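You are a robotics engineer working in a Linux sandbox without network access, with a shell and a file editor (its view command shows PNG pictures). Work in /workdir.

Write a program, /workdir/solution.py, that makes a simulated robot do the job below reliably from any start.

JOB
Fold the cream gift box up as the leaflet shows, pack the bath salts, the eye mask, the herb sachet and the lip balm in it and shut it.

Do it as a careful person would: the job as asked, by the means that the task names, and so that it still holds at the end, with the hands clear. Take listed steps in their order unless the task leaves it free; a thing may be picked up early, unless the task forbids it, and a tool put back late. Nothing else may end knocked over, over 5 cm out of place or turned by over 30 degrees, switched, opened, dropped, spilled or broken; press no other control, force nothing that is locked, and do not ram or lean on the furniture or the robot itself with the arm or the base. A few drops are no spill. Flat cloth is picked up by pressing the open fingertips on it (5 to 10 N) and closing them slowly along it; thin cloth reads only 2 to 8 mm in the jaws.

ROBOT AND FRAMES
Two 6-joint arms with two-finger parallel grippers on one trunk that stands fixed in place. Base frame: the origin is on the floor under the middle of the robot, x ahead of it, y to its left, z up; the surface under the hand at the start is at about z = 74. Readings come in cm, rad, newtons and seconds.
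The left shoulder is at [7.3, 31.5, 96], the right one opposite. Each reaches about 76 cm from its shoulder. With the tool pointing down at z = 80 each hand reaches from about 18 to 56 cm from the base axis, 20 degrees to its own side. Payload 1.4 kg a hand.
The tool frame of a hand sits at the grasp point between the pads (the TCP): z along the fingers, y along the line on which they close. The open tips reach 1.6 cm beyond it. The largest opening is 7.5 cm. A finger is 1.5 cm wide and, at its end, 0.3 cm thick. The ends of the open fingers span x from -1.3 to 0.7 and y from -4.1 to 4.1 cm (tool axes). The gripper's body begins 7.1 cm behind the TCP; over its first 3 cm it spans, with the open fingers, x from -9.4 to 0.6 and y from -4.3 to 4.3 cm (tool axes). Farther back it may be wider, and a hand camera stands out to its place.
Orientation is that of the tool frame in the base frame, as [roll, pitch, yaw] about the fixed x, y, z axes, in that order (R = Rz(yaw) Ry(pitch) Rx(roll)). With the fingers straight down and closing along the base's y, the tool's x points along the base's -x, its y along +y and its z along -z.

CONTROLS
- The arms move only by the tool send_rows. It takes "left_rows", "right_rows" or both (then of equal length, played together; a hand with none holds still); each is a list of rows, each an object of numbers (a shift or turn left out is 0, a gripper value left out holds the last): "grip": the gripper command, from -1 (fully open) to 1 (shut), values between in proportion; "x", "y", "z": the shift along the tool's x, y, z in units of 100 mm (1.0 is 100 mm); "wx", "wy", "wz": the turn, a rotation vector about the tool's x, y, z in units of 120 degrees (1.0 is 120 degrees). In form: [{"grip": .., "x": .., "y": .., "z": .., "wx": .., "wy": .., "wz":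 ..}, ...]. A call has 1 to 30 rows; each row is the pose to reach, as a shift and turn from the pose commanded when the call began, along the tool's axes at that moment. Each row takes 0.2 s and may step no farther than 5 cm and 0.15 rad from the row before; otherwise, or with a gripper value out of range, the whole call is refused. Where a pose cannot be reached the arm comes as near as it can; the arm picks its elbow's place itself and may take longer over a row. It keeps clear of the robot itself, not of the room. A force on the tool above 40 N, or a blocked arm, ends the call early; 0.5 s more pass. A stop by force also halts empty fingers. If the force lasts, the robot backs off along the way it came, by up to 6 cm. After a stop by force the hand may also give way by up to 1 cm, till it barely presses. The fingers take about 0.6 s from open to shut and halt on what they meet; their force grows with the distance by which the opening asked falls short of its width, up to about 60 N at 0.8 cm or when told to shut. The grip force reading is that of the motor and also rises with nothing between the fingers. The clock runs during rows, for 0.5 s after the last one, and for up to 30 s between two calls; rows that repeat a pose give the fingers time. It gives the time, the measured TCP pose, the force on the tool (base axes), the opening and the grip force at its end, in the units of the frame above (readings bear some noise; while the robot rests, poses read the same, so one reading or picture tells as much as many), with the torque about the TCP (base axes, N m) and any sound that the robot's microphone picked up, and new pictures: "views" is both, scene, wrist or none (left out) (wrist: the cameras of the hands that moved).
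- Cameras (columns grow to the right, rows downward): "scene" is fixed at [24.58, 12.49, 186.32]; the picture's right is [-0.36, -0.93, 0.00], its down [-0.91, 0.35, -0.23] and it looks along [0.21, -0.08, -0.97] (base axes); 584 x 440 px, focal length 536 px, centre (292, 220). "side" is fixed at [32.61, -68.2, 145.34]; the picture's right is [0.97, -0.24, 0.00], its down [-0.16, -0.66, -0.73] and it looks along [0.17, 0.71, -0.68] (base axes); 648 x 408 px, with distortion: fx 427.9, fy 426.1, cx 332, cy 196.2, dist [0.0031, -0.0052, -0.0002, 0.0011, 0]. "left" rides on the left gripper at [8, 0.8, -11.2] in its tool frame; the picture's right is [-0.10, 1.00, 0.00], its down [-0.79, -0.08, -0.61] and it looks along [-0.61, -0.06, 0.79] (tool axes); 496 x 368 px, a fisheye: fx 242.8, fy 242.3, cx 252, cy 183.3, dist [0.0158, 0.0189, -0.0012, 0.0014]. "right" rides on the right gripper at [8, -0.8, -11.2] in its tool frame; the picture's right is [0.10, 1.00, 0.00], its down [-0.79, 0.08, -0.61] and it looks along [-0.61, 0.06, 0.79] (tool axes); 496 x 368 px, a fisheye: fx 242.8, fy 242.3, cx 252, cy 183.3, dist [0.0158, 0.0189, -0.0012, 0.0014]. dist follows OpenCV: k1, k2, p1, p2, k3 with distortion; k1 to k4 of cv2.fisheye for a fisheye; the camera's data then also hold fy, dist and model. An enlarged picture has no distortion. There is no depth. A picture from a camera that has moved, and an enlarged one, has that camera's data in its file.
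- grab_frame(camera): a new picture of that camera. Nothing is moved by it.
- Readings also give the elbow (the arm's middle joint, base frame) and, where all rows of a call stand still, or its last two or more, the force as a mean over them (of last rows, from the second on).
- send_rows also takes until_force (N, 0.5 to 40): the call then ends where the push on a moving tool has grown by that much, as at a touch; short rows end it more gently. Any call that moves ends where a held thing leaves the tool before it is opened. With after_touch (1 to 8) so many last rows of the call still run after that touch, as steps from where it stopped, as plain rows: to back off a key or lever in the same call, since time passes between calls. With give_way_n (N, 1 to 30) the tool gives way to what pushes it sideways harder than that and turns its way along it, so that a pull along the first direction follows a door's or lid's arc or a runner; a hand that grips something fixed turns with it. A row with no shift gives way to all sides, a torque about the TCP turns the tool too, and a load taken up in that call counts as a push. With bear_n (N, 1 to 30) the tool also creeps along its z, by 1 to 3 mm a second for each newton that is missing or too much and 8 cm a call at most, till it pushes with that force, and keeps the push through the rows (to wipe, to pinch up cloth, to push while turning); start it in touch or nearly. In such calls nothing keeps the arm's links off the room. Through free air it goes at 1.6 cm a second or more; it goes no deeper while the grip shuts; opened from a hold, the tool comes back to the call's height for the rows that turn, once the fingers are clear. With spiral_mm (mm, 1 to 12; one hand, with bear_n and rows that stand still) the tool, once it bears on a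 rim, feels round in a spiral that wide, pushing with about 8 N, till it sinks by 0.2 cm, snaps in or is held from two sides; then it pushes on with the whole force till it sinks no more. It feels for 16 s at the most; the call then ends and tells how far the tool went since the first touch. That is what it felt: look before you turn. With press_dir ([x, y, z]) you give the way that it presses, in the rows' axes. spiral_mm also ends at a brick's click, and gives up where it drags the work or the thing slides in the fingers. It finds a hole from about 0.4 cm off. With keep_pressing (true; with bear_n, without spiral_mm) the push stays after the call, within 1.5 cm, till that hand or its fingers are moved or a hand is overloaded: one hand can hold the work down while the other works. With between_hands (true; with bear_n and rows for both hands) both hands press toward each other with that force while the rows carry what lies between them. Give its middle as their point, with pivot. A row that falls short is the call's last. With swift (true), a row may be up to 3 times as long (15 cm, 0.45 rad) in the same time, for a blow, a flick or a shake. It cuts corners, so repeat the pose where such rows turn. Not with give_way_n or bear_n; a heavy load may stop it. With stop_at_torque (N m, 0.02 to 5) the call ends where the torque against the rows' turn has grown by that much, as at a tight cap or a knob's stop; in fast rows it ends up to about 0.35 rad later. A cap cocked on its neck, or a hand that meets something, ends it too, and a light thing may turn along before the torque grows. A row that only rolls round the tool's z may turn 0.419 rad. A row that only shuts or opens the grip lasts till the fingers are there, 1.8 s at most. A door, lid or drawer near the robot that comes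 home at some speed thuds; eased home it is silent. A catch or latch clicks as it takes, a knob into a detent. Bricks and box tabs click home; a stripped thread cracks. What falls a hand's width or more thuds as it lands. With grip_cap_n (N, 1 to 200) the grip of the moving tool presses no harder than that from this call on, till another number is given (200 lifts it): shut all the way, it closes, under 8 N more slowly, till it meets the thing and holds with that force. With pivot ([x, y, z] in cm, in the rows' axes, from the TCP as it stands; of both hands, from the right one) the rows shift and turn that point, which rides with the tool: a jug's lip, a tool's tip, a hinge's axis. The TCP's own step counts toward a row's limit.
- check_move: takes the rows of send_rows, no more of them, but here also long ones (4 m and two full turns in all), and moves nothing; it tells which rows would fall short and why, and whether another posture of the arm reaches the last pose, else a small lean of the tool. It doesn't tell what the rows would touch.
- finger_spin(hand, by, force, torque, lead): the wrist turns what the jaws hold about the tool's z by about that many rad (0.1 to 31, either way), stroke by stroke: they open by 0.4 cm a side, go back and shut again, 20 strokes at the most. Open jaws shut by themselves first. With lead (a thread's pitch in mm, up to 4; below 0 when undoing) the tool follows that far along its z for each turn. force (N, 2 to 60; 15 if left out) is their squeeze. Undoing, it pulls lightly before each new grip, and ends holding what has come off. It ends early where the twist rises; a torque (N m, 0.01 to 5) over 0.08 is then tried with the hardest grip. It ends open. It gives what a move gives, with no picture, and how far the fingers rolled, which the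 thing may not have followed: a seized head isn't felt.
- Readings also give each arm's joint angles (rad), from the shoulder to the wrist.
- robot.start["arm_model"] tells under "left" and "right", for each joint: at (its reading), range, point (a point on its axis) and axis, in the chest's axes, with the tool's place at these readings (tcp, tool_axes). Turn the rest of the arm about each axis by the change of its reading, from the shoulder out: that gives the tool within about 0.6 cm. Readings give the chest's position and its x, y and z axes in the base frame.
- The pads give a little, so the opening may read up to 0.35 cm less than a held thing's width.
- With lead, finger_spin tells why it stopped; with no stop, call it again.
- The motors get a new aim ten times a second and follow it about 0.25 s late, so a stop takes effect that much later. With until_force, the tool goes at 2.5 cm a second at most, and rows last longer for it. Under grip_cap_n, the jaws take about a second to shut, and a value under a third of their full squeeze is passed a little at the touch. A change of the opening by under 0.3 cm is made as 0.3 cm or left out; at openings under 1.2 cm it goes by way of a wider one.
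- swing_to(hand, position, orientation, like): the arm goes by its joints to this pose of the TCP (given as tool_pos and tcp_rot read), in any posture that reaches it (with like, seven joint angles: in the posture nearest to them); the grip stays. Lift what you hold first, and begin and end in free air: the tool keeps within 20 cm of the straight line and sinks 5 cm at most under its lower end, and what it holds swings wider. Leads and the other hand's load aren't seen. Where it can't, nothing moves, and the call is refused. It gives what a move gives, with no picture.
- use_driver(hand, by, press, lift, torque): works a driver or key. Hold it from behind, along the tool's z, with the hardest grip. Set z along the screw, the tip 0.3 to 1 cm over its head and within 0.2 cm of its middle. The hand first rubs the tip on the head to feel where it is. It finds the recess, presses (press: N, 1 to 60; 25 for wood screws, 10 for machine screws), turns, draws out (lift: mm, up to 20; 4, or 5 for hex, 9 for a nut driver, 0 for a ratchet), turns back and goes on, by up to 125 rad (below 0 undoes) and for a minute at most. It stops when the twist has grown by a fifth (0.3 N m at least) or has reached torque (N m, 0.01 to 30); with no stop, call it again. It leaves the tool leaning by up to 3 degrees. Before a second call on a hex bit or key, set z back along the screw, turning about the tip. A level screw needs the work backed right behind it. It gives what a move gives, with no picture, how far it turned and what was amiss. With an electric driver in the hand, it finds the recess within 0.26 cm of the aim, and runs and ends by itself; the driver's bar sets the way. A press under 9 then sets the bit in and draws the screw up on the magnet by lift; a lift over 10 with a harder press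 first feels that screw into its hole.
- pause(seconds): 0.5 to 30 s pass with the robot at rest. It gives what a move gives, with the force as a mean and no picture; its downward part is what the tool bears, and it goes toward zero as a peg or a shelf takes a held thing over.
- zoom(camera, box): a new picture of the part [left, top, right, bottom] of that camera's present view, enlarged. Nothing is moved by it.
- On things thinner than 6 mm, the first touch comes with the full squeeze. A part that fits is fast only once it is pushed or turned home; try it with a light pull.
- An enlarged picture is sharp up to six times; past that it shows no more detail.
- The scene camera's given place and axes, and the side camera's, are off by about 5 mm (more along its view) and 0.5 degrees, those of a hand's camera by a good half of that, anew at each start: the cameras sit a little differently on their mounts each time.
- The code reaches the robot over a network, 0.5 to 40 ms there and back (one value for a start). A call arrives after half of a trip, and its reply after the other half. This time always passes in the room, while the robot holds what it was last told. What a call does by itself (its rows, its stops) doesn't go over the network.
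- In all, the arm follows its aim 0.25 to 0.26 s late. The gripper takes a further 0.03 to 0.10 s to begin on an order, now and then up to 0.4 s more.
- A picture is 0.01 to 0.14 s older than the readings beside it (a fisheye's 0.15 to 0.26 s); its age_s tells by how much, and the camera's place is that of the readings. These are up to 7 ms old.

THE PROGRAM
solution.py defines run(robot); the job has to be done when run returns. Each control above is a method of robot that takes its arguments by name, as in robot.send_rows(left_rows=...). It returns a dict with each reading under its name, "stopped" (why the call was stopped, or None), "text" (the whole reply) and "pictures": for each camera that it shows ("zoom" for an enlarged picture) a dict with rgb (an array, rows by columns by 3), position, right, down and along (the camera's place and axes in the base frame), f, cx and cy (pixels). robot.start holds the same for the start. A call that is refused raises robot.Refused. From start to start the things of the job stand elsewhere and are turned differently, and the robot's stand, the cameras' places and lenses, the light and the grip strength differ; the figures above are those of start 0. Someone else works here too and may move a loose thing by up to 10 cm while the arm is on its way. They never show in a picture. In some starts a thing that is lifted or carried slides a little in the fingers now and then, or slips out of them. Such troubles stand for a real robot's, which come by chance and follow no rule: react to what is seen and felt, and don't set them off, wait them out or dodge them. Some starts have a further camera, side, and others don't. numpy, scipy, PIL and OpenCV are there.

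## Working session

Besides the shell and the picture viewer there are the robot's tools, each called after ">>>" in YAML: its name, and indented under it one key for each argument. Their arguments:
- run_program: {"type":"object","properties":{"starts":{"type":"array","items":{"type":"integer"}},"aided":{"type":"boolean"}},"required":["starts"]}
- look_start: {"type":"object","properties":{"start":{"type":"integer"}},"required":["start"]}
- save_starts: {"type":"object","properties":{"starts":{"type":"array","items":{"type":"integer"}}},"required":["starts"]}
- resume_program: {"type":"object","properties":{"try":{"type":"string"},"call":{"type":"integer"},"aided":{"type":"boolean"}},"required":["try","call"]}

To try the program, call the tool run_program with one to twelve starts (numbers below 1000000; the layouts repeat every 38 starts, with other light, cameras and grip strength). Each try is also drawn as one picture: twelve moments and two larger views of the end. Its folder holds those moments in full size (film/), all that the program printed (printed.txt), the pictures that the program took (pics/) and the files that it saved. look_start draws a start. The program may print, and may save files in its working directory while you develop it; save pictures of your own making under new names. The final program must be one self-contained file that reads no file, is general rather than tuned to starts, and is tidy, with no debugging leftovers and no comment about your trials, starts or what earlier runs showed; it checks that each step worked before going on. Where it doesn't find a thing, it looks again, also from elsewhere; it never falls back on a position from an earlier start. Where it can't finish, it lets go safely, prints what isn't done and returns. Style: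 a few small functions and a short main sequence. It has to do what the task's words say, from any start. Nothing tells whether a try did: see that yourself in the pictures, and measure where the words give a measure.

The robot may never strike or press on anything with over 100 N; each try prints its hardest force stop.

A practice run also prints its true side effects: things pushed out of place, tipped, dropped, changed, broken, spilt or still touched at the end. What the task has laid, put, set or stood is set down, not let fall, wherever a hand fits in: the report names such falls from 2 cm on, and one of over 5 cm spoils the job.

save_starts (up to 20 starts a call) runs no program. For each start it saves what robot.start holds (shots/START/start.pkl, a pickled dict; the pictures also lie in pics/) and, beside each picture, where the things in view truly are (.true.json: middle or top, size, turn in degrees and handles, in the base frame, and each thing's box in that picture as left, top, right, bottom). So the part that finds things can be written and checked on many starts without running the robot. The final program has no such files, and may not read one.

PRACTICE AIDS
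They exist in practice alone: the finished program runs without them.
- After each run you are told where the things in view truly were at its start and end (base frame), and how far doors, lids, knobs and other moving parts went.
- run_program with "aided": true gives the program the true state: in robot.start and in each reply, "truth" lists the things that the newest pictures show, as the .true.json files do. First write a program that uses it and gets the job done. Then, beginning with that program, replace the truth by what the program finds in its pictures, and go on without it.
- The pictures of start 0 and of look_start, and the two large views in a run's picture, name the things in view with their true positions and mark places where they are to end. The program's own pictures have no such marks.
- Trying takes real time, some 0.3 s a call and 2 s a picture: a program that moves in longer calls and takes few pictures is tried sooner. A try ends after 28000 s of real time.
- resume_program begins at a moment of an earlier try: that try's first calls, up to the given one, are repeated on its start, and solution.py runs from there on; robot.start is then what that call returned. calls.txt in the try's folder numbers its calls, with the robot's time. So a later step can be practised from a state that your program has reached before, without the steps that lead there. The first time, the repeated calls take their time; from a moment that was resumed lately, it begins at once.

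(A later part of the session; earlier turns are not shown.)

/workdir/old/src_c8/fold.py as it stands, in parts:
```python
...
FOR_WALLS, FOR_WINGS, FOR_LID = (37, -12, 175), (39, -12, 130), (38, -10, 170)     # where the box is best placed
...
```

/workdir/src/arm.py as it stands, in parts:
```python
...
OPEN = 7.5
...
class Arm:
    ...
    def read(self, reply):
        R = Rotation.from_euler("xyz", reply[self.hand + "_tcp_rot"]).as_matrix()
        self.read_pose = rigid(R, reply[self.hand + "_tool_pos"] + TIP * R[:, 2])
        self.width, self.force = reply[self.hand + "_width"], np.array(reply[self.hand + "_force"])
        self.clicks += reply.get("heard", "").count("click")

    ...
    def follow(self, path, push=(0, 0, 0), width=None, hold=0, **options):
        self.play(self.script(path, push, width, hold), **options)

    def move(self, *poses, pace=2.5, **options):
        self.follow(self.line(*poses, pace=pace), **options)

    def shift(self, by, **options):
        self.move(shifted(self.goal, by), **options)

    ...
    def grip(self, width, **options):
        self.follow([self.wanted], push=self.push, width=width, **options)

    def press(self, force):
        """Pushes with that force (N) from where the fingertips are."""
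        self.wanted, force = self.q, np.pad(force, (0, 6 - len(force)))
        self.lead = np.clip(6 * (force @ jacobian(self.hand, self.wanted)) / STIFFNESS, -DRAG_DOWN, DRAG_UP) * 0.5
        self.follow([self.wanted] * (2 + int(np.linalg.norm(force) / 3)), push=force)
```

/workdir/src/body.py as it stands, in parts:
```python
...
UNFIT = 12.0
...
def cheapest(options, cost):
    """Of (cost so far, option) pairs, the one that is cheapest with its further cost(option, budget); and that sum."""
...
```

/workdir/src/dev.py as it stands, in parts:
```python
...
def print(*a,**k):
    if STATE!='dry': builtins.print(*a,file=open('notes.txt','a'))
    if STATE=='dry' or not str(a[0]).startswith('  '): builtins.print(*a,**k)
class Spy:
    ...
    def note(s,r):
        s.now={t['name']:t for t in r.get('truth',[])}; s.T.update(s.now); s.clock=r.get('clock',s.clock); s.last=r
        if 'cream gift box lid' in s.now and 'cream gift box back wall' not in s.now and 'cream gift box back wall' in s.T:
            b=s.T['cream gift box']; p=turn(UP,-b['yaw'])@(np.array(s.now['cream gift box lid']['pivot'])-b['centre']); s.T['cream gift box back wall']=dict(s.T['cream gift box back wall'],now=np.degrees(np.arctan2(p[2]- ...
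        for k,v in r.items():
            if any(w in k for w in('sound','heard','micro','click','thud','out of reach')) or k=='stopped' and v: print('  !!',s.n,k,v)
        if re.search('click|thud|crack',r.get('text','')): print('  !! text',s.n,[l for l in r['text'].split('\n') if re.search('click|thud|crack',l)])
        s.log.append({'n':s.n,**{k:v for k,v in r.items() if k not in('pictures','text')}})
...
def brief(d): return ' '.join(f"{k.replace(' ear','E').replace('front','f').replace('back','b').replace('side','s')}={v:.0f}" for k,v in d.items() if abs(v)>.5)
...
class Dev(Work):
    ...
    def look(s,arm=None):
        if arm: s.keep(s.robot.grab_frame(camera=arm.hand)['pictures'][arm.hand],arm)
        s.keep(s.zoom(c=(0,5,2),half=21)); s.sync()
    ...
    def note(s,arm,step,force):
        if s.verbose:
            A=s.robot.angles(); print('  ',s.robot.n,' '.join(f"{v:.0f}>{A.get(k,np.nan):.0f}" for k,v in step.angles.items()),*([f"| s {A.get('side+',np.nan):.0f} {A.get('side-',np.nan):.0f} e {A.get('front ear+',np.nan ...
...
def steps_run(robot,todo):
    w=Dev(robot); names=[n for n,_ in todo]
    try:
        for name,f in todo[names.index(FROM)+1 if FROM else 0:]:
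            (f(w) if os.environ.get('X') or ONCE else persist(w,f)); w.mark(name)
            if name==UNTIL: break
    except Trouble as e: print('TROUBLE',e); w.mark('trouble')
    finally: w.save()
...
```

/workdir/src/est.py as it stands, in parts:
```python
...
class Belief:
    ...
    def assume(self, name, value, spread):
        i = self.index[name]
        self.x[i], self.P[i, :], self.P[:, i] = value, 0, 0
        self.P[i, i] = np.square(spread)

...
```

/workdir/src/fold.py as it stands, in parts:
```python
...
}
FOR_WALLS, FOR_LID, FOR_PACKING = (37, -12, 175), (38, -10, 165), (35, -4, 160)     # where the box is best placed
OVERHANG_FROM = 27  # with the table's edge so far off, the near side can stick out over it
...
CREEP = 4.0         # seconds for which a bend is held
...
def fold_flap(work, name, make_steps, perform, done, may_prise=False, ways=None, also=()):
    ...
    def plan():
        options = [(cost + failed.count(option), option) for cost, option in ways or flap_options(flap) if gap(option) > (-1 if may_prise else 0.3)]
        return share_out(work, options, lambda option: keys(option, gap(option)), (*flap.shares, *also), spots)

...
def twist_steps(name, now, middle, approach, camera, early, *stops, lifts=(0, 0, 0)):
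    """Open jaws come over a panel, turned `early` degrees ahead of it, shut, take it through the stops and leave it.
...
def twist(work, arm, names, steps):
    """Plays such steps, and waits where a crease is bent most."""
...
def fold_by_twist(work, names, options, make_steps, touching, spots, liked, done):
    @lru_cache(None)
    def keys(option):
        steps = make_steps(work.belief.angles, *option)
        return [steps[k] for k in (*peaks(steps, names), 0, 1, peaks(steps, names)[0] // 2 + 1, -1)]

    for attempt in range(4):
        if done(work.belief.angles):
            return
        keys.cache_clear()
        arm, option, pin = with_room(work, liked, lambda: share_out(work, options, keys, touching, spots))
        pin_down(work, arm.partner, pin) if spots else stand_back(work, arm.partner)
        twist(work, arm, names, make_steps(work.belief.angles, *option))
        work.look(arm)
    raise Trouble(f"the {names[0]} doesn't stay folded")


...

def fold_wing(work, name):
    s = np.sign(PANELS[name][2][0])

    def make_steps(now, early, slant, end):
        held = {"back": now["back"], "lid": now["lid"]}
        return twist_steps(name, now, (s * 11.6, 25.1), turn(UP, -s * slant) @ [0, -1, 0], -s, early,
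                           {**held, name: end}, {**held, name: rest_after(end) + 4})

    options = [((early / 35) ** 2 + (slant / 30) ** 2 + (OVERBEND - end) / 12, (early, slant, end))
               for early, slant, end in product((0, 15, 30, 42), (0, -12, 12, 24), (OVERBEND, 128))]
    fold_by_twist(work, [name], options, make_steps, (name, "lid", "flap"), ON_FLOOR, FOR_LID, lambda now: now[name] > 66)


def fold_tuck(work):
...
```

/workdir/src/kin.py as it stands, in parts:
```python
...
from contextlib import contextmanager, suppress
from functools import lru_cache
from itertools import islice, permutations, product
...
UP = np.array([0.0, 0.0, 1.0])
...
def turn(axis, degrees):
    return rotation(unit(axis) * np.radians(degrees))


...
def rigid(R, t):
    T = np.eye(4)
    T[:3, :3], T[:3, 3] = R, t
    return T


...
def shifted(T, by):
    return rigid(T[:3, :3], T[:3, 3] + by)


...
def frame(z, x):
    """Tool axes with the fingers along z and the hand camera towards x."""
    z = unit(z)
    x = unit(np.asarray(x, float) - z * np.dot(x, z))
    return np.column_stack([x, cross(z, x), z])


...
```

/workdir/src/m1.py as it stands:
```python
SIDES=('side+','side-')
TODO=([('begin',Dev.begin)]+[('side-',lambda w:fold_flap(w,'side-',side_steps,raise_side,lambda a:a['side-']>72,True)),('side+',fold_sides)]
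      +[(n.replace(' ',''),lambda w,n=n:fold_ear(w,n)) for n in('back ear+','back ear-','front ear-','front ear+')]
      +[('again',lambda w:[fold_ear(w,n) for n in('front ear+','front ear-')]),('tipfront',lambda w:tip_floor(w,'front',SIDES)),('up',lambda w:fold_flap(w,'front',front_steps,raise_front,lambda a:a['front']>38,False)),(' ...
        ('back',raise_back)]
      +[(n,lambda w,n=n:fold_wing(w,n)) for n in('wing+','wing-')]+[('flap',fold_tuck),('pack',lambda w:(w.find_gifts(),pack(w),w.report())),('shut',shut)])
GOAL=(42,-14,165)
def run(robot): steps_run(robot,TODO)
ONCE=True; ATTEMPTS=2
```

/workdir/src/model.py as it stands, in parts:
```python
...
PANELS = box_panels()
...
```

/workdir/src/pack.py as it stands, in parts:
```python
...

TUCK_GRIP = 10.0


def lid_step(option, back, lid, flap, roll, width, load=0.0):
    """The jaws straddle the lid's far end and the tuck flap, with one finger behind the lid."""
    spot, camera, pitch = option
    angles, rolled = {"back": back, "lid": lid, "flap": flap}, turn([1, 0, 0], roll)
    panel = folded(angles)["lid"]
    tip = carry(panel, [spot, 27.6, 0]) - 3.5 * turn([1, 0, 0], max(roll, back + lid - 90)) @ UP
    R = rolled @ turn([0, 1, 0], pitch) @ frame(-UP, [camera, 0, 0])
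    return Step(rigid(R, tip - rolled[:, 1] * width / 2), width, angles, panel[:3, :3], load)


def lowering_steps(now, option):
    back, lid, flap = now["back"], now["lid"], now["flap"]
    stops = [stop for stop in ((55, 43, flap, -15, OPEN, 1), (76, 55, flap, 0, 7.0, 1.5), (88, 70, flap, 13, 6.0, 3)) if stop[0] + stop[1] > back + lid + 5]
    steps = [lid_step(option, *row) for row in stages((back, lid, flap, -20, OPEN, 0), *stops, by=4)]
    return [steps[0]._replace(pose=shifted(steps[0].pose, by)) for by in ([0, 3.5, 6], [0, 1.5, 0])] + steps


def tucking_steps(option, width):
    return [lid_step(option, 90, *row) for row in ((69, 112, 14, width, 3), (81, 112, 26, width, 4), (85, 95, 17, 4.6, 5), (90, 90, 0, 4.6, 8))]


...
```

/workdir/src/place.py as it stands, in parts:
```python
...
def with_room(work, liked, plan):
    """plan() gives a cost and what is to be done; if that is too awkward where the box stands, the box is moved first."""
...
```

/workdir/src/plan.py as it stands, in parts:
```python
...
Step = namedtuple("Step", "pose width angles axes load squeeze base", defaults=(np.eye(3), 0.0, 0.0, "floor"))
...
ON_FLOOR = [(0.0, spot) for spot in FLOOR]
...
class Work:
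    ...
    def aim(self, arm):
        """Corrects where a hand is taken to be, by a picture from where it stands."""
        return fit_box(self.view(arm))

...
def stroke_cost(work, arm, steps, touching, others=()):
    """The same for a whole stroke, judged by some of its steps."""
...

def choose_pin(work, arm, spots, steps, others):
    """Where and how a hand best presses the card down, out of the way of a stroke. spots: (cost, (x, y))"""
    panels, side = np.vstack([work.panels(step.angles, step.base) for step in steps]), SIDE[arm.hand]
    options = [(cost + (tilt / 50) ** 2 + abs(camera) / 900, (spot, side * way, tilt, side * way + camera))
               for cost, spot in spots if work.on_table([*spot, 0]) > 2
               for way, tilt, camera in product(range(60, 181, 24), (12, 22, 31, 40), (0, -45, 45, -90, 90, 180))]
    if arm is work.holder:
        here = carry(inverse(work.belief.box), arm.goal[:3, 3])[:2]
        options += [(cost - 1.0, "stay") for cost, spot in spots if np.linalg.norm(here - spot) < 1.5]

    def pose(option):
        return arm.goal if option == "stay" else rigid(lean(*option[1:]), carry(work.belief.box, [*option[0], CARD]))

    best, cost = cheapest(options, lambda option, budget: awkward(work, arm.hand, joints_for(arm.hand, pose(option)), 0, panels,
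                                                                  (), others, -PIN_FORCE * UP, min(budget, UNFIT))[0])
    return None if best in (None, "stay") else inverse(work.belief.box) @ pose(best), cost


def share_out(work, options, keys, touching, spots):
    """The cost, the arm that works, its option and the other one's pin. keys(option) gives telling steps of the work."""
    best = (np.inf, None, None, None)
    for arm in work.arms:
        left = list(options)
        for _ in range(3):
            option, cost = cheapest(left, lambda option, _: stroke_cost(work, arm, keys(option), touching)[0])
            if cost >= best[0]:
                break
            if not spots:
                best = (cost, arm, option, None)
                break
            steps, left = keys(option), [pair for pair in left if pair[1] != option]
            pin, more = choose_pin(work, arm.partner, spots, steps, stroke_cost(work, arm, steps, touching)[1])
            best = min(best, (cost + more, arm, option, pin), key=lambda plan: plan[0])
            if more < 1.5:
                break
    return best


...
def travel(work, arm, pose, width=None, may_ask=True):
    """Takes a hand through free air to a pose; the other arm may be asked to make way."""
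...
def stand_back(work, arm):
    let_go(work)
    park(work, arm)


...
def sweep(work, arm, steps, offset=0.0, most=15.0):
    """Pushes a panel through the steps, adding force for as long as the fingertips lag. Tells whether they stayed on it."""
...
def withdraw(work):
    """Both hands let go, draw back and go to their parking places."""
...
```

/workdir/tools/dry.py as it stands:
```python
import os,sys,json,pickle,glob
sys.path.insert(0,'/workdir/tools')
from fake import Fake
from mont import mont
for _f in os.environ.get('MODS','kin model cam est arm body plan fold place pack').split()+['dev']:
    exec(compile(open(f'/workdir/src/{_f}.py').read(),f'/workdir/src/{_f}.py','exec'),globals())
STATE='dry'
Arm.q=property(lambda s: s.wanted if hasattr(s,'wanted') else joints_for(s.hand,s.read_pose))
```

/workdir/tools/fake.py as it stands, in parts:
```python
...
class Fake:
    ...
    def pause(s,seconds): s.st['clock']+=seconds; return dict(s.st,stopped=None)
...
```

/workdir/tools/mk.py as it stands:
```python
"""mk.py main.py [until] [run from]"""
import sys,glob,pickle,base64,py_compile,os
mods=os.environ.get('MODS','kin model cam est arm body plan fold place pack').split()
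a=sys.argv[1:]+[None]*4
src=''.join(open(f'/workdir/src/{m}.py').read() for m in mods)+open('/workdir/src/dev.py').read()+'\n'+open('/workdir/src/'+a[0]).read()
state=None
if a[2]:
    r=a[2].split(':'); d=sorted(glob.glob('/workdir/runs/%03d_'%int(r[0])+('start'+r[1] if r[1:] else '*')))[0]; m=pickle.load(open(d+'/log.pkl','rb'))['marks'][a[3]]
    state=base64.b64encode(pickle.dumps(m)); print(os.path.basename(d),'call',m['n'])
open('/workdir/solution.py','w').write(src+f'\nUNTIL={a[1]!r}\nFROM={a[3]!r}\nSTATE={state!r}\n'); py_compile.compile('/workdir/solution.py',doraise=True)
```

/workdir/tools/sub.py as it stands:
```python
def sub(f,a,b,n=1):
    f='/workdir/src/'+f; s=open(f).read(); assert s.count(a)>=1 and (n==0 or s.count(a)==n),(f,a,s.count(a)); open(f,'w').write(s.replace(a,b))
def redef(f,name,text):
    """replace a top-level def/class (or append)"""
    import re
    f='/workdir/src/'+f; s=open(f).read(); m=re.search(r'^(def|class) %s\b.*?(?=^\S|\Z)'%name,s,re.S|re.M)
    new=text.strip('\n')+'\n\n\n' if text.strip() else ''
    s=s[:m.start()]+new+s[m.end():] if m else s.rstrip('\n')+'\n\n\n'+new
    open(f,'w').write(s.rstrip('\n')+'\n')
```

```bash
cd /workdir && export OMP_NUM_THREADS=1 OPENBLAS_NUM_THREADS=1 && cat > /tmp/e.py <<'E'
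exec(open('tools/sub.py').read())
sub('plan.py','def choose_pin(work, arm, spots, steps, others):','def choose_pin(spots, work, arm, steps, others):')
sub('plan.py','''def share_out(work, options, keys, touching, spots):
    """The cost, the arm that works, its option and the other one's pin. keys(option) gives telling steps of the work."""''','''def share_out(work, options, keys, touching, choose_help):
    """The cost, the arm that works, its option and the helping hand's pose. keys(option) gives telling steps of the work."""''')
sub('plan.py','            if not spots:\n','            if not choose_help:\n')
sub('plan.py','choose_pin(work, arm.partner, spots, steps,','choose_help(work, arm.partner, steps,')
sub('fold.py','(*flap.shares, *also), spots)','(*flap.shares, *also), partial(choose_pin, spots))')
sub('fold.py','keys, touching, spots))','keys, touching, spots and partial(choose_pin, spots)))')
sub('kin.py','import lru_cache','import lru_cache, partial')
redef('pack.py','shut','''
def choose_stop(work, arm, steps, others):
    """Shut fingers before the front wall, leaning away from it; the box would slide off otherwise."""
    options = [((pitch / 30) ** 2 + abs(spot - steps[0].pose[0, 3]) / 3 + roll / 100,
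                rigid(turn([1, 0, 0], roll) @ turn([0, 1, 0], pitch) @ frame(-UP, [camera, 0, 0]), [spot, -8.5, 3.3]))
               for spot, camera, roll, pitch in product((0, -2, 2), (1, -1), (35, 45, 57), (0, -20, 20, -35, 35))]
    return cheapest(options, lambda pose, _: stroke_cost(work, arm, [Step(pose, 0.0, {})], FRONT, others)[0])


def shut(work):
    def keys(option):
        steps = lowering_steps(work.belief.angles, option)
        return tucking_steps(option, 3.3)[1::2] + steps[::4]

    options = [((pitch / 25) ** 2 + abs(spot) / 10, (spot, camera, pitch)) for spot, camera, pitch in product((0, -2, 2), (1, -1), (0, 12, -12, 24, -24))]
    arm, option, stop = with_room(work, FOR_LID, lambda: share_out(work, options, keys, ("lid", "flap", *FRONT), choose_stop))
    stand_back(work, arm)
    travel(work, arm.partner, work.belief.box @ shifted(stop, [0, -1.5, 0]), 0)
    work.aim(arm.partner)
    arm.partner.move(work.belief.box @ stop, pace=0.5)
    travel(work, arm, work.belief.box @ lowering_steps(work.belief.angles, option)[0].pose, OPEN)
    work.aim(arm)
    steps = lowering_steps(work.belief.angles, option)
    arm.move(*[work.belief.box @ step.pose for step in steps[:2]], pace=1.2)
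    sweep(work, arm, steps[2:])
    work.look(arm)
    arm.grip(0, hold=4, grip_cap_n=TUCK_GRIP)
    work.note(arm, steps[-1], np.array([arm.width]))
    work.look(arm)
    sweep(work, arm, tucking_steps(option, arm.width)[1:])
    work.look(arm)
    arm.press(-12 * UP)
    work.robot.pause(seconds=CREEP)
    work.note(arm, steps[-1], np.array([arm.width]))
    arm.follow([arm.wanted] * 3)
    arm.shift(6 * UP)
    work.look(arm)
    withdraw(work)
    work.robot.pause(seconds=20)
    work.look()
''')
sub('pack.py','TUCK_GRIP = 10.0','TUCK_GRIP = 10.0\nFRONT = ("front", "top", "inner", "front ear+", "front ear-")')
E
python3 /tmp/e.py;  python3 tools/mk.py m1.py shut 75 pack
```

```text
075_start37 call 577
```

>>> resume_program:
  try: "075_start37"
  call: 577
  aided: true

```text
start 37: the program ran to its end; ended at 1184 s after 74 calls; force stops 0; side effects: none; picture: runs/077_start37/film.png
truly, at the start (base frame, cm): cream gift box middle [34.3, -6.1, 74.1], turned 176.0 degrees; bath salts middle [38.8, 39.3, 76.2], turned -179.0 degrees; cream gift box inside top [34.3, -6.3, 74.3], turned 176.0 degrees; eye mask middle [38.2, 31.7, 76.1], turned 176.0 degrees; herb sachet middle [37.7, 16.5, 76.1], turned 175.0 degrees; lip balm middle [38.3, 24.1, 76.2], turned -178.0 degrees; gift board middle [38.4, 27.9, 74.6], turned 178.0 degrees; cream gift box right side middle [23.3, -5.3, 74.1], turned to 0.0 degrees (shut 90.0, open 0.0); cream gift box right front ear middle [24.0, 5.1, 74.1], turned to -0.0 degrees (shut 90.0, open 0.0); cream gift box front wall middle [35.1, 4.2, 74.1], turned to -0.0 degrees (shut 90.0, open 0.0); cream gift box right back ear middle [22.5, -15.6, 74.1], turned to 0.0 degrees (shut 90.0, open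 0.0); cream gift box wall top middle [35.3, 7.0, 74.1], turned to -0.0 degrees (shut 90.0, open 0.0); cream gift box back wall middle [33.6, -16.5, 74.1], turned to -0.0 degrees (shut 90.0, open 0.0); cream gift box inner wall middle [35.5, 9.7, 74.1], turned to 0.0 degrees (shut 90.0, open 0.0); cream gift box left side middle [45.4, -6.9, 74.1], turned to 0.0 degrees (shut 90.0, open 0.0); cream gift box left front ear middle [46.2, 3.6, 74.1], turned to -0.0 degrees (shut 90.0, open 0.0)
truly, at the end (base frame, cm): cream gift box middle [38.1, -9.7, 74.1], turned -156.0 degrees; bath salts middle [32.7, -8.7, 75.3], turned -156.0 degrees; cream gift box inside top [38.1, -9.8, 74.3], turned -156.0 degrees; eye mask middle [42.1, -11.7, 75.2], turned -156.0 degrees; herb sachet middle [35.4, -14.7, 75.2], turned -156.0 degrees; lip balm middle [39.7, -6.2, 75.3], turned -156.0 degrees; cream gift box right lid wing middle [35.5, -25.7, 84.7], turned to 71.1 degrees (shut 90.0, open 0.0); cream gift box lid flap middle [44.8, -25.1, 91.5], turned to 77.0 degrees (shut 90.0, open 0.0); gift board middle [38.4, 27.9, 74.6], turned 178.0 degrees; cream gift box lid middle [44.1, -23.6, 83.6], turned to 29.3 degrees (shut 90.0, open 0.0); cream gift box right back ear middle [35.7, -19.3, 76.7], turned to 83.6 degrees (shut 90.0, open 0.0); cream gift box back wall middle [42.0, -18.8, 75.6], turned to 34.8 degrees (shut 90.0, open 0.0); cream gift box right side middle [30.1, -13.1, 76.6], turned to 88.3 degrees (shut 90.0, open 0.0); cream gift box left lid wing middle [51.9, -18.7, 84.6], turned to 62.1 degrees (shut 90.0, open 0.0); cream gift box left back ear middle [46.7, -14.5, 76.7], turned to 83.3 degrees (shut 90.0, open 0.0); cream gift box wall top middle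 [35.0, -2.7, 79.2], turned to 73.2 degrees (shut 90.0, open 0.0)
truly, parts that move: cream gift box right side turns from 90 (shut) to 0 (open) degrees: 0 at the start, 0 to 88.6 on the way, 88.3 at the end; cream gift box right front ear turns from 90 (shut) to 0 (open) degrees: -0 at the start, -0 to 90.5 on the way, 89.9 at the end; cream gift box front wall turns from 90 (shut) to 0 (open) degrees: -0 at the start, -0 to 90 on the way, 89.7 at the end; cream gift box right back ear turns from 90 (shut) to 0 (open) degrees: 0 at the start, 0 to 84.7 on the way, 83.6 at the end; cream gift box wall top turns from 90 (shut) to 0 (open) degrees: -0 at the start, -0 to 77.3 on the way, 73.2 at the end; cream gift box back wall turns from 90 (shut) to 0 (open) degrees: -0 at the start, -0 to 76.4 on the way, 34.8 at the end; cream gift box inner wall turns from 90 (shut) to 0 (open) degrees: 0 at the start, 0 to 105.6 on the way, 105.6 at the end; cream gift box left side turns from 90 (shut) to 0 (open) degrees: 0 at the start, 0 to 88.5 on the way, 88.4 at the end
== shut call 651 t=1184 real 180 box [38.1, -9.7, 74.1] -156.0 0 s+=88 fE+=90 f=90 bE+=84 top=73 b=35 inner=106 s-=88 fE-=90 flap=77 wing+=71 lid=29 wing-=62 bE-=83
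```

```bash
cd /workdir && cat runs/077_start37/notes.txt
```

```text
  plan 4.0 at [ 38.   -10.   180.01] right (-2, 1, 12) pin [ 2.  -8.5] [ 0.34 -0.79  0.51] [-0.9 -0.3  0.2] 1.0s
  plan 4.6 at [ 38.   -18.   165.01] right (0, 1, 0) pin [ 2.  -8.5] [ 0.57 -0.69  0.45] [-0.8 -0.5  0.3] 0.6s
  plan 4.0 at [ 38.   -10.   210.02] right (0, 1, 24) pin [-2.  -8.5] [-0.57 -0.69  0.45] [ 0.8 -0.5  0.3] 1.0s
  aim 0.85 [ 0.28  0.14 -0.42]
  slid True [ 38.   -10.    74.   210.02] [ 38.5   -9.8   74.   210.02]
  plan 4.0 at [ 38.5   -9.8  210.02] right (0, 1, 24) pin [-2.  -8.5] [-0.57 -0.69  0.45] [ 0.8 -0.5  0.3] 1.2s
  aim 0.56 [-0.    0.04  0.15]
  aim 0.57 [-0.07  0.06  0.41]
   596 10>11 28>28 77>78 [ 0.06 20.03  8.03] lack [-0.06 -0.21 -0.13] F [0. 0. 0.]
   597 14>13 29>31 77>78 [ 0.1  18.66  9.12] lack [-0.1   0.29  0.07] F [ 0.  -0.6  0.2]
   598 17>17 30>31 77>77 [ 0.22 17.83 10.35] lack [-0.22  0.13  0.03] F [-0.   0.2  0.2]
   599 21>20 31>33 77>77 [ 0.13 16.8  11.53] lack [-0.13  0.08 -0.04] F [-0.   0.4  0.3]
   600 25>23 33>35 77>77 [ 0.12 15.64 12.64] lack [-0.12  0.07 -0.13] F [-0.   0.4  0.3]
   601 29>26 34>37 77>77 [ 0.13 14.3  13.61] lack [-0.13  0.16 -0.2 ] F [-0.   0.1  0.4]
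   602 32>28 35>42 77>77 [ 0.1  12.84 14.21] lack [-0.1  0.3  0. ] F [ 0.  -0.2  0.5]
   603 36>31 37>44 77>77 [-0.16 11.75 15.01] lack [ 0.16  0.01 -0.12] F [0.  0.1 0.6]
   604 40>35 38>44 77>77 [-0.15 10.62 15.52] lack [ 0.15 -0.03 -0.13] F [ 0.  -0.2  0.7]
   605 44>38 39>48 77>77 [-0.12  9.35 15.84] lack [ 0.12  0.04 -0.07] F [-0.  -0.5  0.8]
   606 47>nan 40>50 77>77 [-0.14  7.99 16.09] lack [ 0.14  0.18 -0.03] F [ 0.  -0.5  0.9]
   607 51>nan 42>51 77>77 [-0.18  6.86 16.27] lack [ 0.18  0.06 -0.02] F [-0.  -0.4  1. ]
   608 55>nan 43>53 77>77 [-0.08  5.58 16.33] lack [0.08 0.1  0.01] F [ 0.  -0.4  1.1]
   609 58>nan 45>54 77>77 [-0.04  4.26 16.13] lack [0.04 0.1  0.01] F [ 0.  -0.3  1.2]
   610 62>nan 47>56 77>77 [-0.01  2.91 15.89] lack [ 0.01  0.15 -0.05] F [-0.  -0.2  1.3]
   611 66>nan 49>59 77>77 [-0.02  1.68 15.45] lack [ 0.02  0.12 -0.04] F [ 0.  -0.4  1.4]
   612 69>nan 51>60 77>77 [-0.08  1.1  15.02] lack [ 0.08 -0.52 -0.13] F [ 0.  -0.5  1.5]
   613 72>nan 53>60 77>77 [-0.1   0.86 14.7 ] lack [ 0.1  -1.45 -0.44] F [-0.   0.1  2.8]
   614 72>nan 53>60 77>77 [-0.12  0.62 14.66] lack [ 0.12 -1.21 -0.41] F [0.  1.  5.3]
   615 76>nan 55>60 77>77 [-0.08  0.08 14.4 ] lack [ 0.08 -1.77 -0.88] F [-0.   2.2  7.1]
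   616 76>nan 55>59 77>77 [-0.11 -0.04 14.38] lack [ 0.11 -1.66 -0.86] F [0.  2.4 8.6]
   617 79>nan 59>59 77>77 [-0.13 -0.17 14.12] lack [ 0.13 -2.61 -1.65] F [-0.   3.5  9.8]
   618 79>nan 59>59 77>77 [-0.13 -0.24 14.11] lack [ 0.13 -2.54 -1.64] F [-0.   3.4 10.7]
   619 82>nan 62>58 77>77 [-0.18 -0.25 13.77] lack [ 0.18 -3.49 -2.45] F [-0.   4.4 11.3]
   620 82>nan 62>58 77>77 [-0.19 -0.28 13.76] lack [ 0.19 -3.46 -2.45] F [-0.   4.3 11.9]
   621 85>nan 66>58 77>77 [-0.18 -0.24 13.48] lack [ 0.18 -4.33 -3.41] F [-0.   5.4 12.1]
   622 85>nan 66>58 77>77 [-0.19 -0.27 13.48] lack [ 0.19 -4.3  -3.41] F [-0.   5.2 12.5]
   623 88>nan 70>57 77>77 [-0.24 -0.2  13.16] lack [ 0.24 -5.05 -4.42] F [-0.   6.2 12.5]
   624 88>nan 70>57 77>77 [-0.24 -0.21 13.16] lack [ 0.24 -5.04 -4.42] F [ 0.   6.  12.8]
   627 88>nan 70>56 77>77 [-0.38  0.25 13.16] lack [ 0.51 -4.87 -4.42] F [7.4]
   630 90>nan 81>55 112>77 [-0.29  1.59 12.32] lack [ 0.29 -8.15 -6.99] F [0. 0. 4.]
   631 90>nan 81>55 112>77 [-0.32  1.49 12.32] lack [ 0.32 -8.05 -6.99] F [0.  1.9 6.3]
   632 90>nan 85>54 95>77 [-0.63  1.29 11.03] lack [ 0.63 -6.81 -5.52] F [0.  3.7 8.8]
   633 90>nan 85>54 95>77 [-0.65  1.14 10.89] lack [ 0.65 -6.66 -5.38] F [-0.   4.9  9.9]
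   634 90>nan 90>54 90>82 [-0.7   1.14 10.45] lack [ 0.7  -6.82 -5.25] F [-0.   6.3 13.2]
   635 90>nan 90>53 90>82 [-0.84  1.04 10.54] lack [ 0.84 -6.72 -5.34] F [-0.   7.1 13.8]
   639 88>76 70>52 77>87 [-0.87  1.37 10.82] lack [-0.01 -0.2  -0.27] F [6.1]
  !! 641 stopped stopped in row 3 (right hand): the held thing left the tool; the commanded pose is now the measured one
== shut call 651 t=1184 real 180 box [38.1, -9.7, 74.1] -156.0 0 s+=88 fE+=90 f=90 bE+=84 top=73 b=35 inner=106 s-=88 fE-=90 flap=77 wing+=71 lid=29 wing-=62 bE-=83
```

```bash
cd /workdir && export OMP_NUM_THREADS=1 OPENBLAS_NUM_THREADS=1 && cat > src/e50.py <<'E'
def wing(work,name,early,slant,end):
    s = np.sign(PANELS[name][2][0]); now=work.belief.angles; arm=work.arms[1]
    held = {"back": now["back"], "lid": now["lid"]}
    steps=twist_steps(name, now, (s * 11.8, 25.1), turn(UP, -s * slant) @ [0, -1, 0], -s, early, {**held, name: end}, {**held, name: 92})
    twist(work,arm,[name],steps); work.look(arm); print(name,slant,end,brief(work.belief.angles))
def go(w):
    wing(w,'wing+',42,24,155); wing(w,'wing+',0,12,160); wing(w,'wing+',0,35,170)
def run(robot): steps_run(robot,[('back',0),('x',go)])
ONCE=True
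E
python3 tools/mk.py e50.py x 75 back
```

```text
075_start37 call 441
```

>>> resume_program:
  try: "075_start37"
  call: 441
  aided: true

```text
start 37: the program ran to its end; ended at 878 s after 42 calls; force stops 0; side effects: gift box is still touched; picture: runs/078_start37/film.png
truly, at the start (base frame, cm): cream gift box middle [34.3, -6.1, 74.1], turned 176.0 degrees; bath salts middle [38.8, 39.3, 76.2], turned -179.0 degrees; cream gift box inside top [34.3, -6.3, 74.3], turned 176.0 degrees; eye mask middle [38.2, 31.7, 76.1], turned 176.0 degrees; herb sachet middle [37.7, 16.5, 76.1], turned 175.0 degrees; lip balm middle [38.3, 24.1, 76.2], turned -178.0 degrees; gift board middle [38.4, 27.9, 74.6], turned 178.0 degrees; cream gift box right side middle [23.3, -5.3, 74.1], turned to 0.0 degrees (shut 90.0, open 0.0); cream gift box right front ear middle [24.0, 5.1, 74.1], turned to -0.0 degrees (shut 90.0, open 0.0); cream gift box front wall middle [35.1, 4.2, 74.1], turned to -0.0 degrees (shut 90.0, open 0.0); cream gift box right back ear middle [22.5, -15.6, 74.1], turned to 0.0 degrees (shut 90.0, open 0.0); cream gift box wall top middle [35.3, 7.0, 74.1], turned to -0.0 degrees (shut 90.0, open 0.0); cream gift box back wall middle [33.6, -16.5, 74.1], turned to -0.0 degrees (shut 90.0, open 0.0); cream gift box inner wall middle [35.5, 9.7, 74.1], turned to 0.0 degrees (shut 90.0, open 0.0); cream gift box left side middle [45.4, -6.9, 74.1], turned to 0.0 degrees (shut 90.0, open 0.0); cream gift box left front ear middle [46.2, 3.6, 74.1], turned to -0.0 degrees (shut 90.0, open 0.0)
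truly, at the end (base frame, cm): cream gift box middle [37.8, -8.8, 74.1], turned 175.0 degrees; bath salts middle [38.8, 39.3, 76.2], turned -179.0 degrees; cream gift box inside top [37.8, -8.9, 74.3], turned 175.0 degrees; eye mask middle [38.2, 31.7, 76.1], turned 176.0 degrees; herb sachet middle [37.7, 16.5, 76.1], turned 175.0 degrees; lip balm middle [38.3, 24.1, 76.2], turned -178.0 degrees; cream gift box inner wall middle [38.4, -1.6, 76.8], turned to 101.6 degrees (shut 90.0, open 0.0); cream gift box front wall middle [38.5, -0.9, 76.6], turned to 89.6 degrees (shut 90.0, open 0.0); cream gift box wall top middle [38.4, -1.2, 79.1], turned to 77.4 degrees (shut 90.0, open 0.0); cream gift box right side middle [29.2, -8.1, 76.6], turned to 88.6 degrees (shut 90.0, open 0.0); cream gift box right lid wing middle [28.5, -22.8, 84.3], turned to 90.5 degrees (shut 90.0, open 0.0); cream gift box lid flap middle [36.2, -30.1, 90.8], turned to -3.9 degrees (shut 90.0, open 0.0); cream gift box right back ear middle [31.3, -16.2, 76.7], turned to 83.4 degrees (shut 90.0, open 0.0); cream gift box left side middle [46.5, -9.4, 76.6], turned to 88.4 degrees (shut 90.0, open 0.0); cream gift box lid middle [36.6, -24.8, 83.0], turned to 22.6 degrees (shut 90.0, open 0.0); cream gift box back wall middle [37.1, -18.7, 75.5], turned to 33.7 degrees (shut 90.0, open 0.0)
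truly, parts that move: cream gift box right side turns from 90 (shut) to 0 (open) degrees: 0 at the start, 0 to 88.6 on the way, 88.6 at the end; cream gift box right front ear turns from 90 (shut) to 0 (open) degrees: -0 at the start, -0 to 89.6 on the way, 89.6 at the end; cream gift box front wall turns from 90 (shut) to 0 (open) degrees: -0 at the start, -0 to 89.6 on the way, 89.6 at the end; cream gift box right back ear turns from 90 (shut) to 0 (open) degrees: 0 at the start, 0 to 87.9 on the way, 83.4 at the end; cream gift box wall top turns from 90 (shut) to 0 (open) degrees: -0 at the start, -0 to 77.4 on the way, 77.4 at the end; cream gift box back wall turns from 90 (shut) to 0 (open) degrees: -0 at the start, -0 to 70.8 on the way, 33.7 at the end; cream gift box inner wall turns from 90 (shut) to 0 (open) degrees: 0 at the start, 0 to 101.6 on the way, 101.6 at the end; cream gift box left side turns from 90 (shut) to 0 (open) degrees: 0 at the start, 0 to 88.5 on the way, 88.4 at the end
wing+ 24 155 f=90 top=77 inner=102 b=33 lid=29 flap=-2 s+=89 fE+=90 bE+=83 wing+=89 s-=88 fE-=90 bE-=83
wing+ 12 160 f=90 top=77 inner=102 b=33 lid=24 flap=2 s+=89 fE+=90 bE+=83 wing+=89 s-=88 fE-=90 bE-=83
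wing+ 35 170 f=90 top=77 inner=102 b=34 lid=23 flap=-4 s+=89 fE+=90 bE+=83 wing+=90 s-=88 fE-=90 bE-=83
== x call 483 t=878 real 129 box [37.8, -8.8, 74.1] 175.0 0 s+=89 fE+=90 f=90 bE+=83 top=77 b=34 inner=102 s-=88 fE-=90 flap=-4 wing+=90 lid=23 bE-=83
```

```bash
cd /workdir && cat runs/078_start37/notes.txt
```

```text
  aim 0.65 [0.   0.16 0.08]
   447 33>30 30>32 43>40 [10.01 15.91 13.4 ] lack [-0.17 -0.13  0.38] F [0. 0. 0.]
   450 33>32 30>31 155>153 [ 6.17 16.28 13.56] lack [-0.01  0.02 -0.04] F [0. 0. 0.]
wing+ 24 155 f=90 top=77 inner=102 b=33 lid=29 flap=-2 s+=89 fE+=90 bE+=83 wing+=89 s-=88 fE-=90 bE-=83
  aim 0.58 [ 0.    0.15 -0.06]
   463 33>33 29>30 89>88 [ 8.28 15.05 13.44] lack [-0.02 -0.05  0.47] F [0. 0. 0.]
   465 33>34 29>25 160>150 [ 6.24 16.98 12.82] lack [-0.34 -0.55  0.35] F [0. 0. 0.]
wing+ 12 160 f=90 top=77 inner=102 b=33 lid=24 flap=2 s+=89 fE+=90 bE+=83 wing+=89 s-=88 fE-=90 bE-=83
  aim 0.78 [-0.08 -0.06 -0.1 ]
   476 33>nan 24>24 89>88 [ 8.21 17.02 13.37] lack [ 0.03 -0.21  0.36] F [0. 0. 0.]
   478 33>nan 24>30 170>156 [ 5.58 19.44 11.94] lack [ 0.54 -1.18  0.82] F [0. 0. 0.]
wing+ 35 170 f=90 top=77 inner=102 b=34 lid=23 flap=-4 s+=89 fE+=90 bE+=83 wing+=90 s-=88 fE-=90 bE-=83
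== x call 483 t=878 real 129 box [37.8, -8.8, 74.1] 175.0 0 s+=89 fE+=90 f=90 bE+=83 top=77 b=34 inner=102 s-=88 fE-=90 flap=-4 wing+=90 lid=23 bE-=83
```

```bash
cd /workdir && export OMP_NUM_THREADS=1 OPENBLAS_NUM_THREADS=1 && cat > /tmp/e.py <<'E'
exec(open('tools/sub.py').read())
redef('fold.py','fold_wing','''
def fold_wing(work, name):
    """A wing passes inside the side wall only if it stands square. The tuck flap gives way to the hand."""
    s = np.sign(PANELS[name][2][0])

    def make_steps(now, early, slant):
        held = {"back": now["back"], "lid": now["lid"]}
        return twist_steps(name, now, (s * 11.8, 25.1), turn(UP, -s * slant) @ [0, -1, 0], -s, early,
                           {**held, "flap": -30, name: 155}, {**held, "flap": 0, name: 92})

    options = [((early / 35) ** 2 + ((slant - 26) / 15) ** 2, (early, slant)) for early, slant in product((0, 15, 30, 42), (20, 27, 38))]
    fold_by_twist(work, [name], options, make_steps, (name, "lid", "flap"), ON_FLOOR, FOR_WINGS, lambda now: now[name] > 83)
''')
sub('fold.py','FOR_WALLS, FOR_LID, FOR_PACKING = (37, -12, 175), (38, -10, 165), (35, -4, 160) ','FOR_WALLS, FOR_WINGS, FOR_LID, FOR_PACKING = (37, -12, 175), (38, -8, 150), (38, -10, 165), (35, -4, 160) ')
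sub('pack.py','- 3.5 * turn([1, 0, 0], max(roll','- np.interp(back + lid, (105, 158), (4.4, 3.5)) * turn([1, 0, 0], max(roll')
sub('pack.py','(76, 55, flap, 0, 7.0, 1.5)','(79, 51, flap, 0, 7.0, 1.5)')
E
python3 /tmp/e.py
cat > tools/scan.py <<'E'
"""S='steps' scan.py 'xs' 'ys' 'yaws' : planner cost of steps"""
exec(open('/workdir/tools/dry.py').read())
exec(open('/workdir/src/m1.py').read())
from multiprocessing import Pool
class Done(Exception): pass
AFTER={'side-':{'side-':80},'side+':{'side+':80},'backear+':{'back ear+':84},'backear-':{'back ear-':84},'frontear-':{'front ear-':84},'frontear+':{'front ear+':84},'tipfront':{'front':17},'up':{'front':45,'top':2,'inner':2},'crease':{'inner':68},
 'front':{'front':90,'top':80,'inner':100,'front ear+':90,'front ear-':90,'side+':88,'side-':88},'tipback':{'back':12},'back':{'back':40,'lid':22,'flap':9},'wing+':{'wing+':89,'flap':0},'wing-':{'wing-':89},'flap':{'back':20,'lid':18,'flap':78}}
share_out=_share
def with_room(work,liked,plan):
    c,*p=plan(); raise Done('----' if c>UNFIT else f"{p[0].hand[0]}{min(c,9.9):3.1f}"+(f" {p[1]}" if os.environ.get('V') else ''))
def one(pose):
    w=Dev(Fake(37)); w.dry=True; w.belief.assume('box',[*pose[:2],74,np.radians(pose[2])],.1); out=[]
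    for n,f in TODO[1:]:
        if n in os.environ.get('S',n).split():
            try: f(w)
            except Done as e: out.append(str(e))
            except Trouble as e: out.append('----')
        for k,v in AFTER.get(n,{}).items(): w.belief.assume(k,v,1)
    return ' '.join(out)
if __name__=='__main__':
    xs,ys,yaws=[[float(v) for v in a.split()] for a in sys.argv[1:4]]; pool=Pool(2)
    print(os.environ.get('S'),'yaws',yaws)
    for x,y in product(xs,ys): print(f'{x:3.0f} {y:4.0f} ',' | '.join(pool.map(one,[(x,y,a) for a in yaws],1)),flush=True)
E
time S='wing+ wing-' python3 tools/scan.py '36 41 46 51' '-20 -14 -8 -2' '115 130 145 160 175 190'; time S='shut' python3 tools/scan.py '36 41 46 51' '-24 -18 -12 -6' '145 160 175 190 205'
```

```text
wing+ wing- yaws [115.0, 130.0, 145.0, 160.0, 175.0, 190.0]
 36  -20  ---- r0.3 | ---- r0.5 | ---- ---- | ---- ---- | ---- ---- | ---- ----
 36  -14  ---- r0.1 | ---- r0.2 | ---- r0.5 | ---- ---- | r3.6 ---- | ---- ----
 36   -8  ---- r0.1 | ---- r0.1 | ---- r0.3 | r3.8 r2.9 | r1.7 ---- | ---- ----
 36   -2  ---- r0.1 | ---- r0.1 | ---- r0.1 | r3.4 r0.6 | r1.1 ---- | r2.5 ----
 41  -20  r1.6 r0.4 | r1.7 r0.6 | r1.8 ---- | r2.2 ---- | ---- ---- | ---- ----
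 41  -14  r1.6 r0.1 | r1.3 r0.2 | r1.3 r1.0 | r1.3 ---- | ---- ---- | ---- ----
 41   -8  r2.4 r0.1 | r1.3 r0.1 | r1.0 r0.3 | r0.9 ---- | r1.9 ---- | ---- ----
 41   -2  r3.6 r0.1 | r1.6 r0.1 | r0.9 r0.2 | r0.6 ---- | r1.0 ---- | ---- ----
 46  -20  r1.5 r0.8 | r1.2 r1.0 | r1.4 ---- | r2.8 ---- | ---- ---- | ---- ----
 46  -14  r1.7 r0.4 | r0.8 r0.5 | r0.8 ---- | r1.2 ---- | ---- ---- | ---- ----
 46   -8  r1.7 r0.1 | r0.8 r0.1 | r0.5 r0.8 | r0.5 ---- | r3.8 ---- | ---- ----
 46   -2  ---- r0.1 | r1.0 r0.1 | r0.6 r0.3 | r0.4 ---- | r1.7 ---- | ---- ----
 51  -20  r2.4 r1.3 | r1.4 r2.4 | r1.8 ---- | ---- ---- | ---- ---- | ---- ----
 51  -14  r1.5 r0.6 | r1.0 r0.6 | r0.8 ---- | r2.3 ---- | ---- ---- | ---- ----
 51   -8  r2.1 r0.4 | r1.0 r0.3 | r0.4 ---- | r1.2 ---- | ---- ---- | ---- ----
 51   -2  ---- r0.3 | r0.9 r0.3 | r0.4 r5.9 | r0.5 ---- | ---- ---- | ---- ----
shut yaws [145.0, 160.0, 175.0, 190.0, 205.0]
 36  -24  r2.5 | r2.4 | r2.0 | r2.8 | r4.1
 36  -18  r3.4 | r2.6 | r2.3 | r2.1 | r4.2
 36  -12  ---- | r3.6 | r2.9 | r2.1 | r4.3
 36   -6  ---- | ---- | r4.0 | ---- | ----
 41  -24  r3.5 | r2.7 | r2.6 | r3.3 | r3.7
 41  -18  ---- | r3.5 | r2.7 | r2.8 | r3.6
 41  -12  ---- | ---- | r3.5 | r2.3 | r3.9
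 41   -6  ---- | ---- | r5.4 | r3.4 | r3.9
 46  -24  r5.3 | r3.5 | r3.7 | r4.3 | ----
 46  -18  ---- | ---- | r3.6 | r3.0 | r4.3
 46  -12  ---- | ---- | ---- | r2.9 | r3.7
 46   -6  ---- | ---- | ---- | r4.4 | r3.7
 51  -24  ---- | r5.5 | r3.9 | ---- | ----
 51  -18  ---- | ---- | ---- | r9.9 | ----
 51  -12  ---- | ---- | ---- | ---- | ----
 51   -6  ---- | ---- | ---- | ---- | ----
real	1m59.888s
user	3m16.686s
sys	0m0.395s

real	1m11.473s
user	1m56.281s
sys	0m0.330s
```

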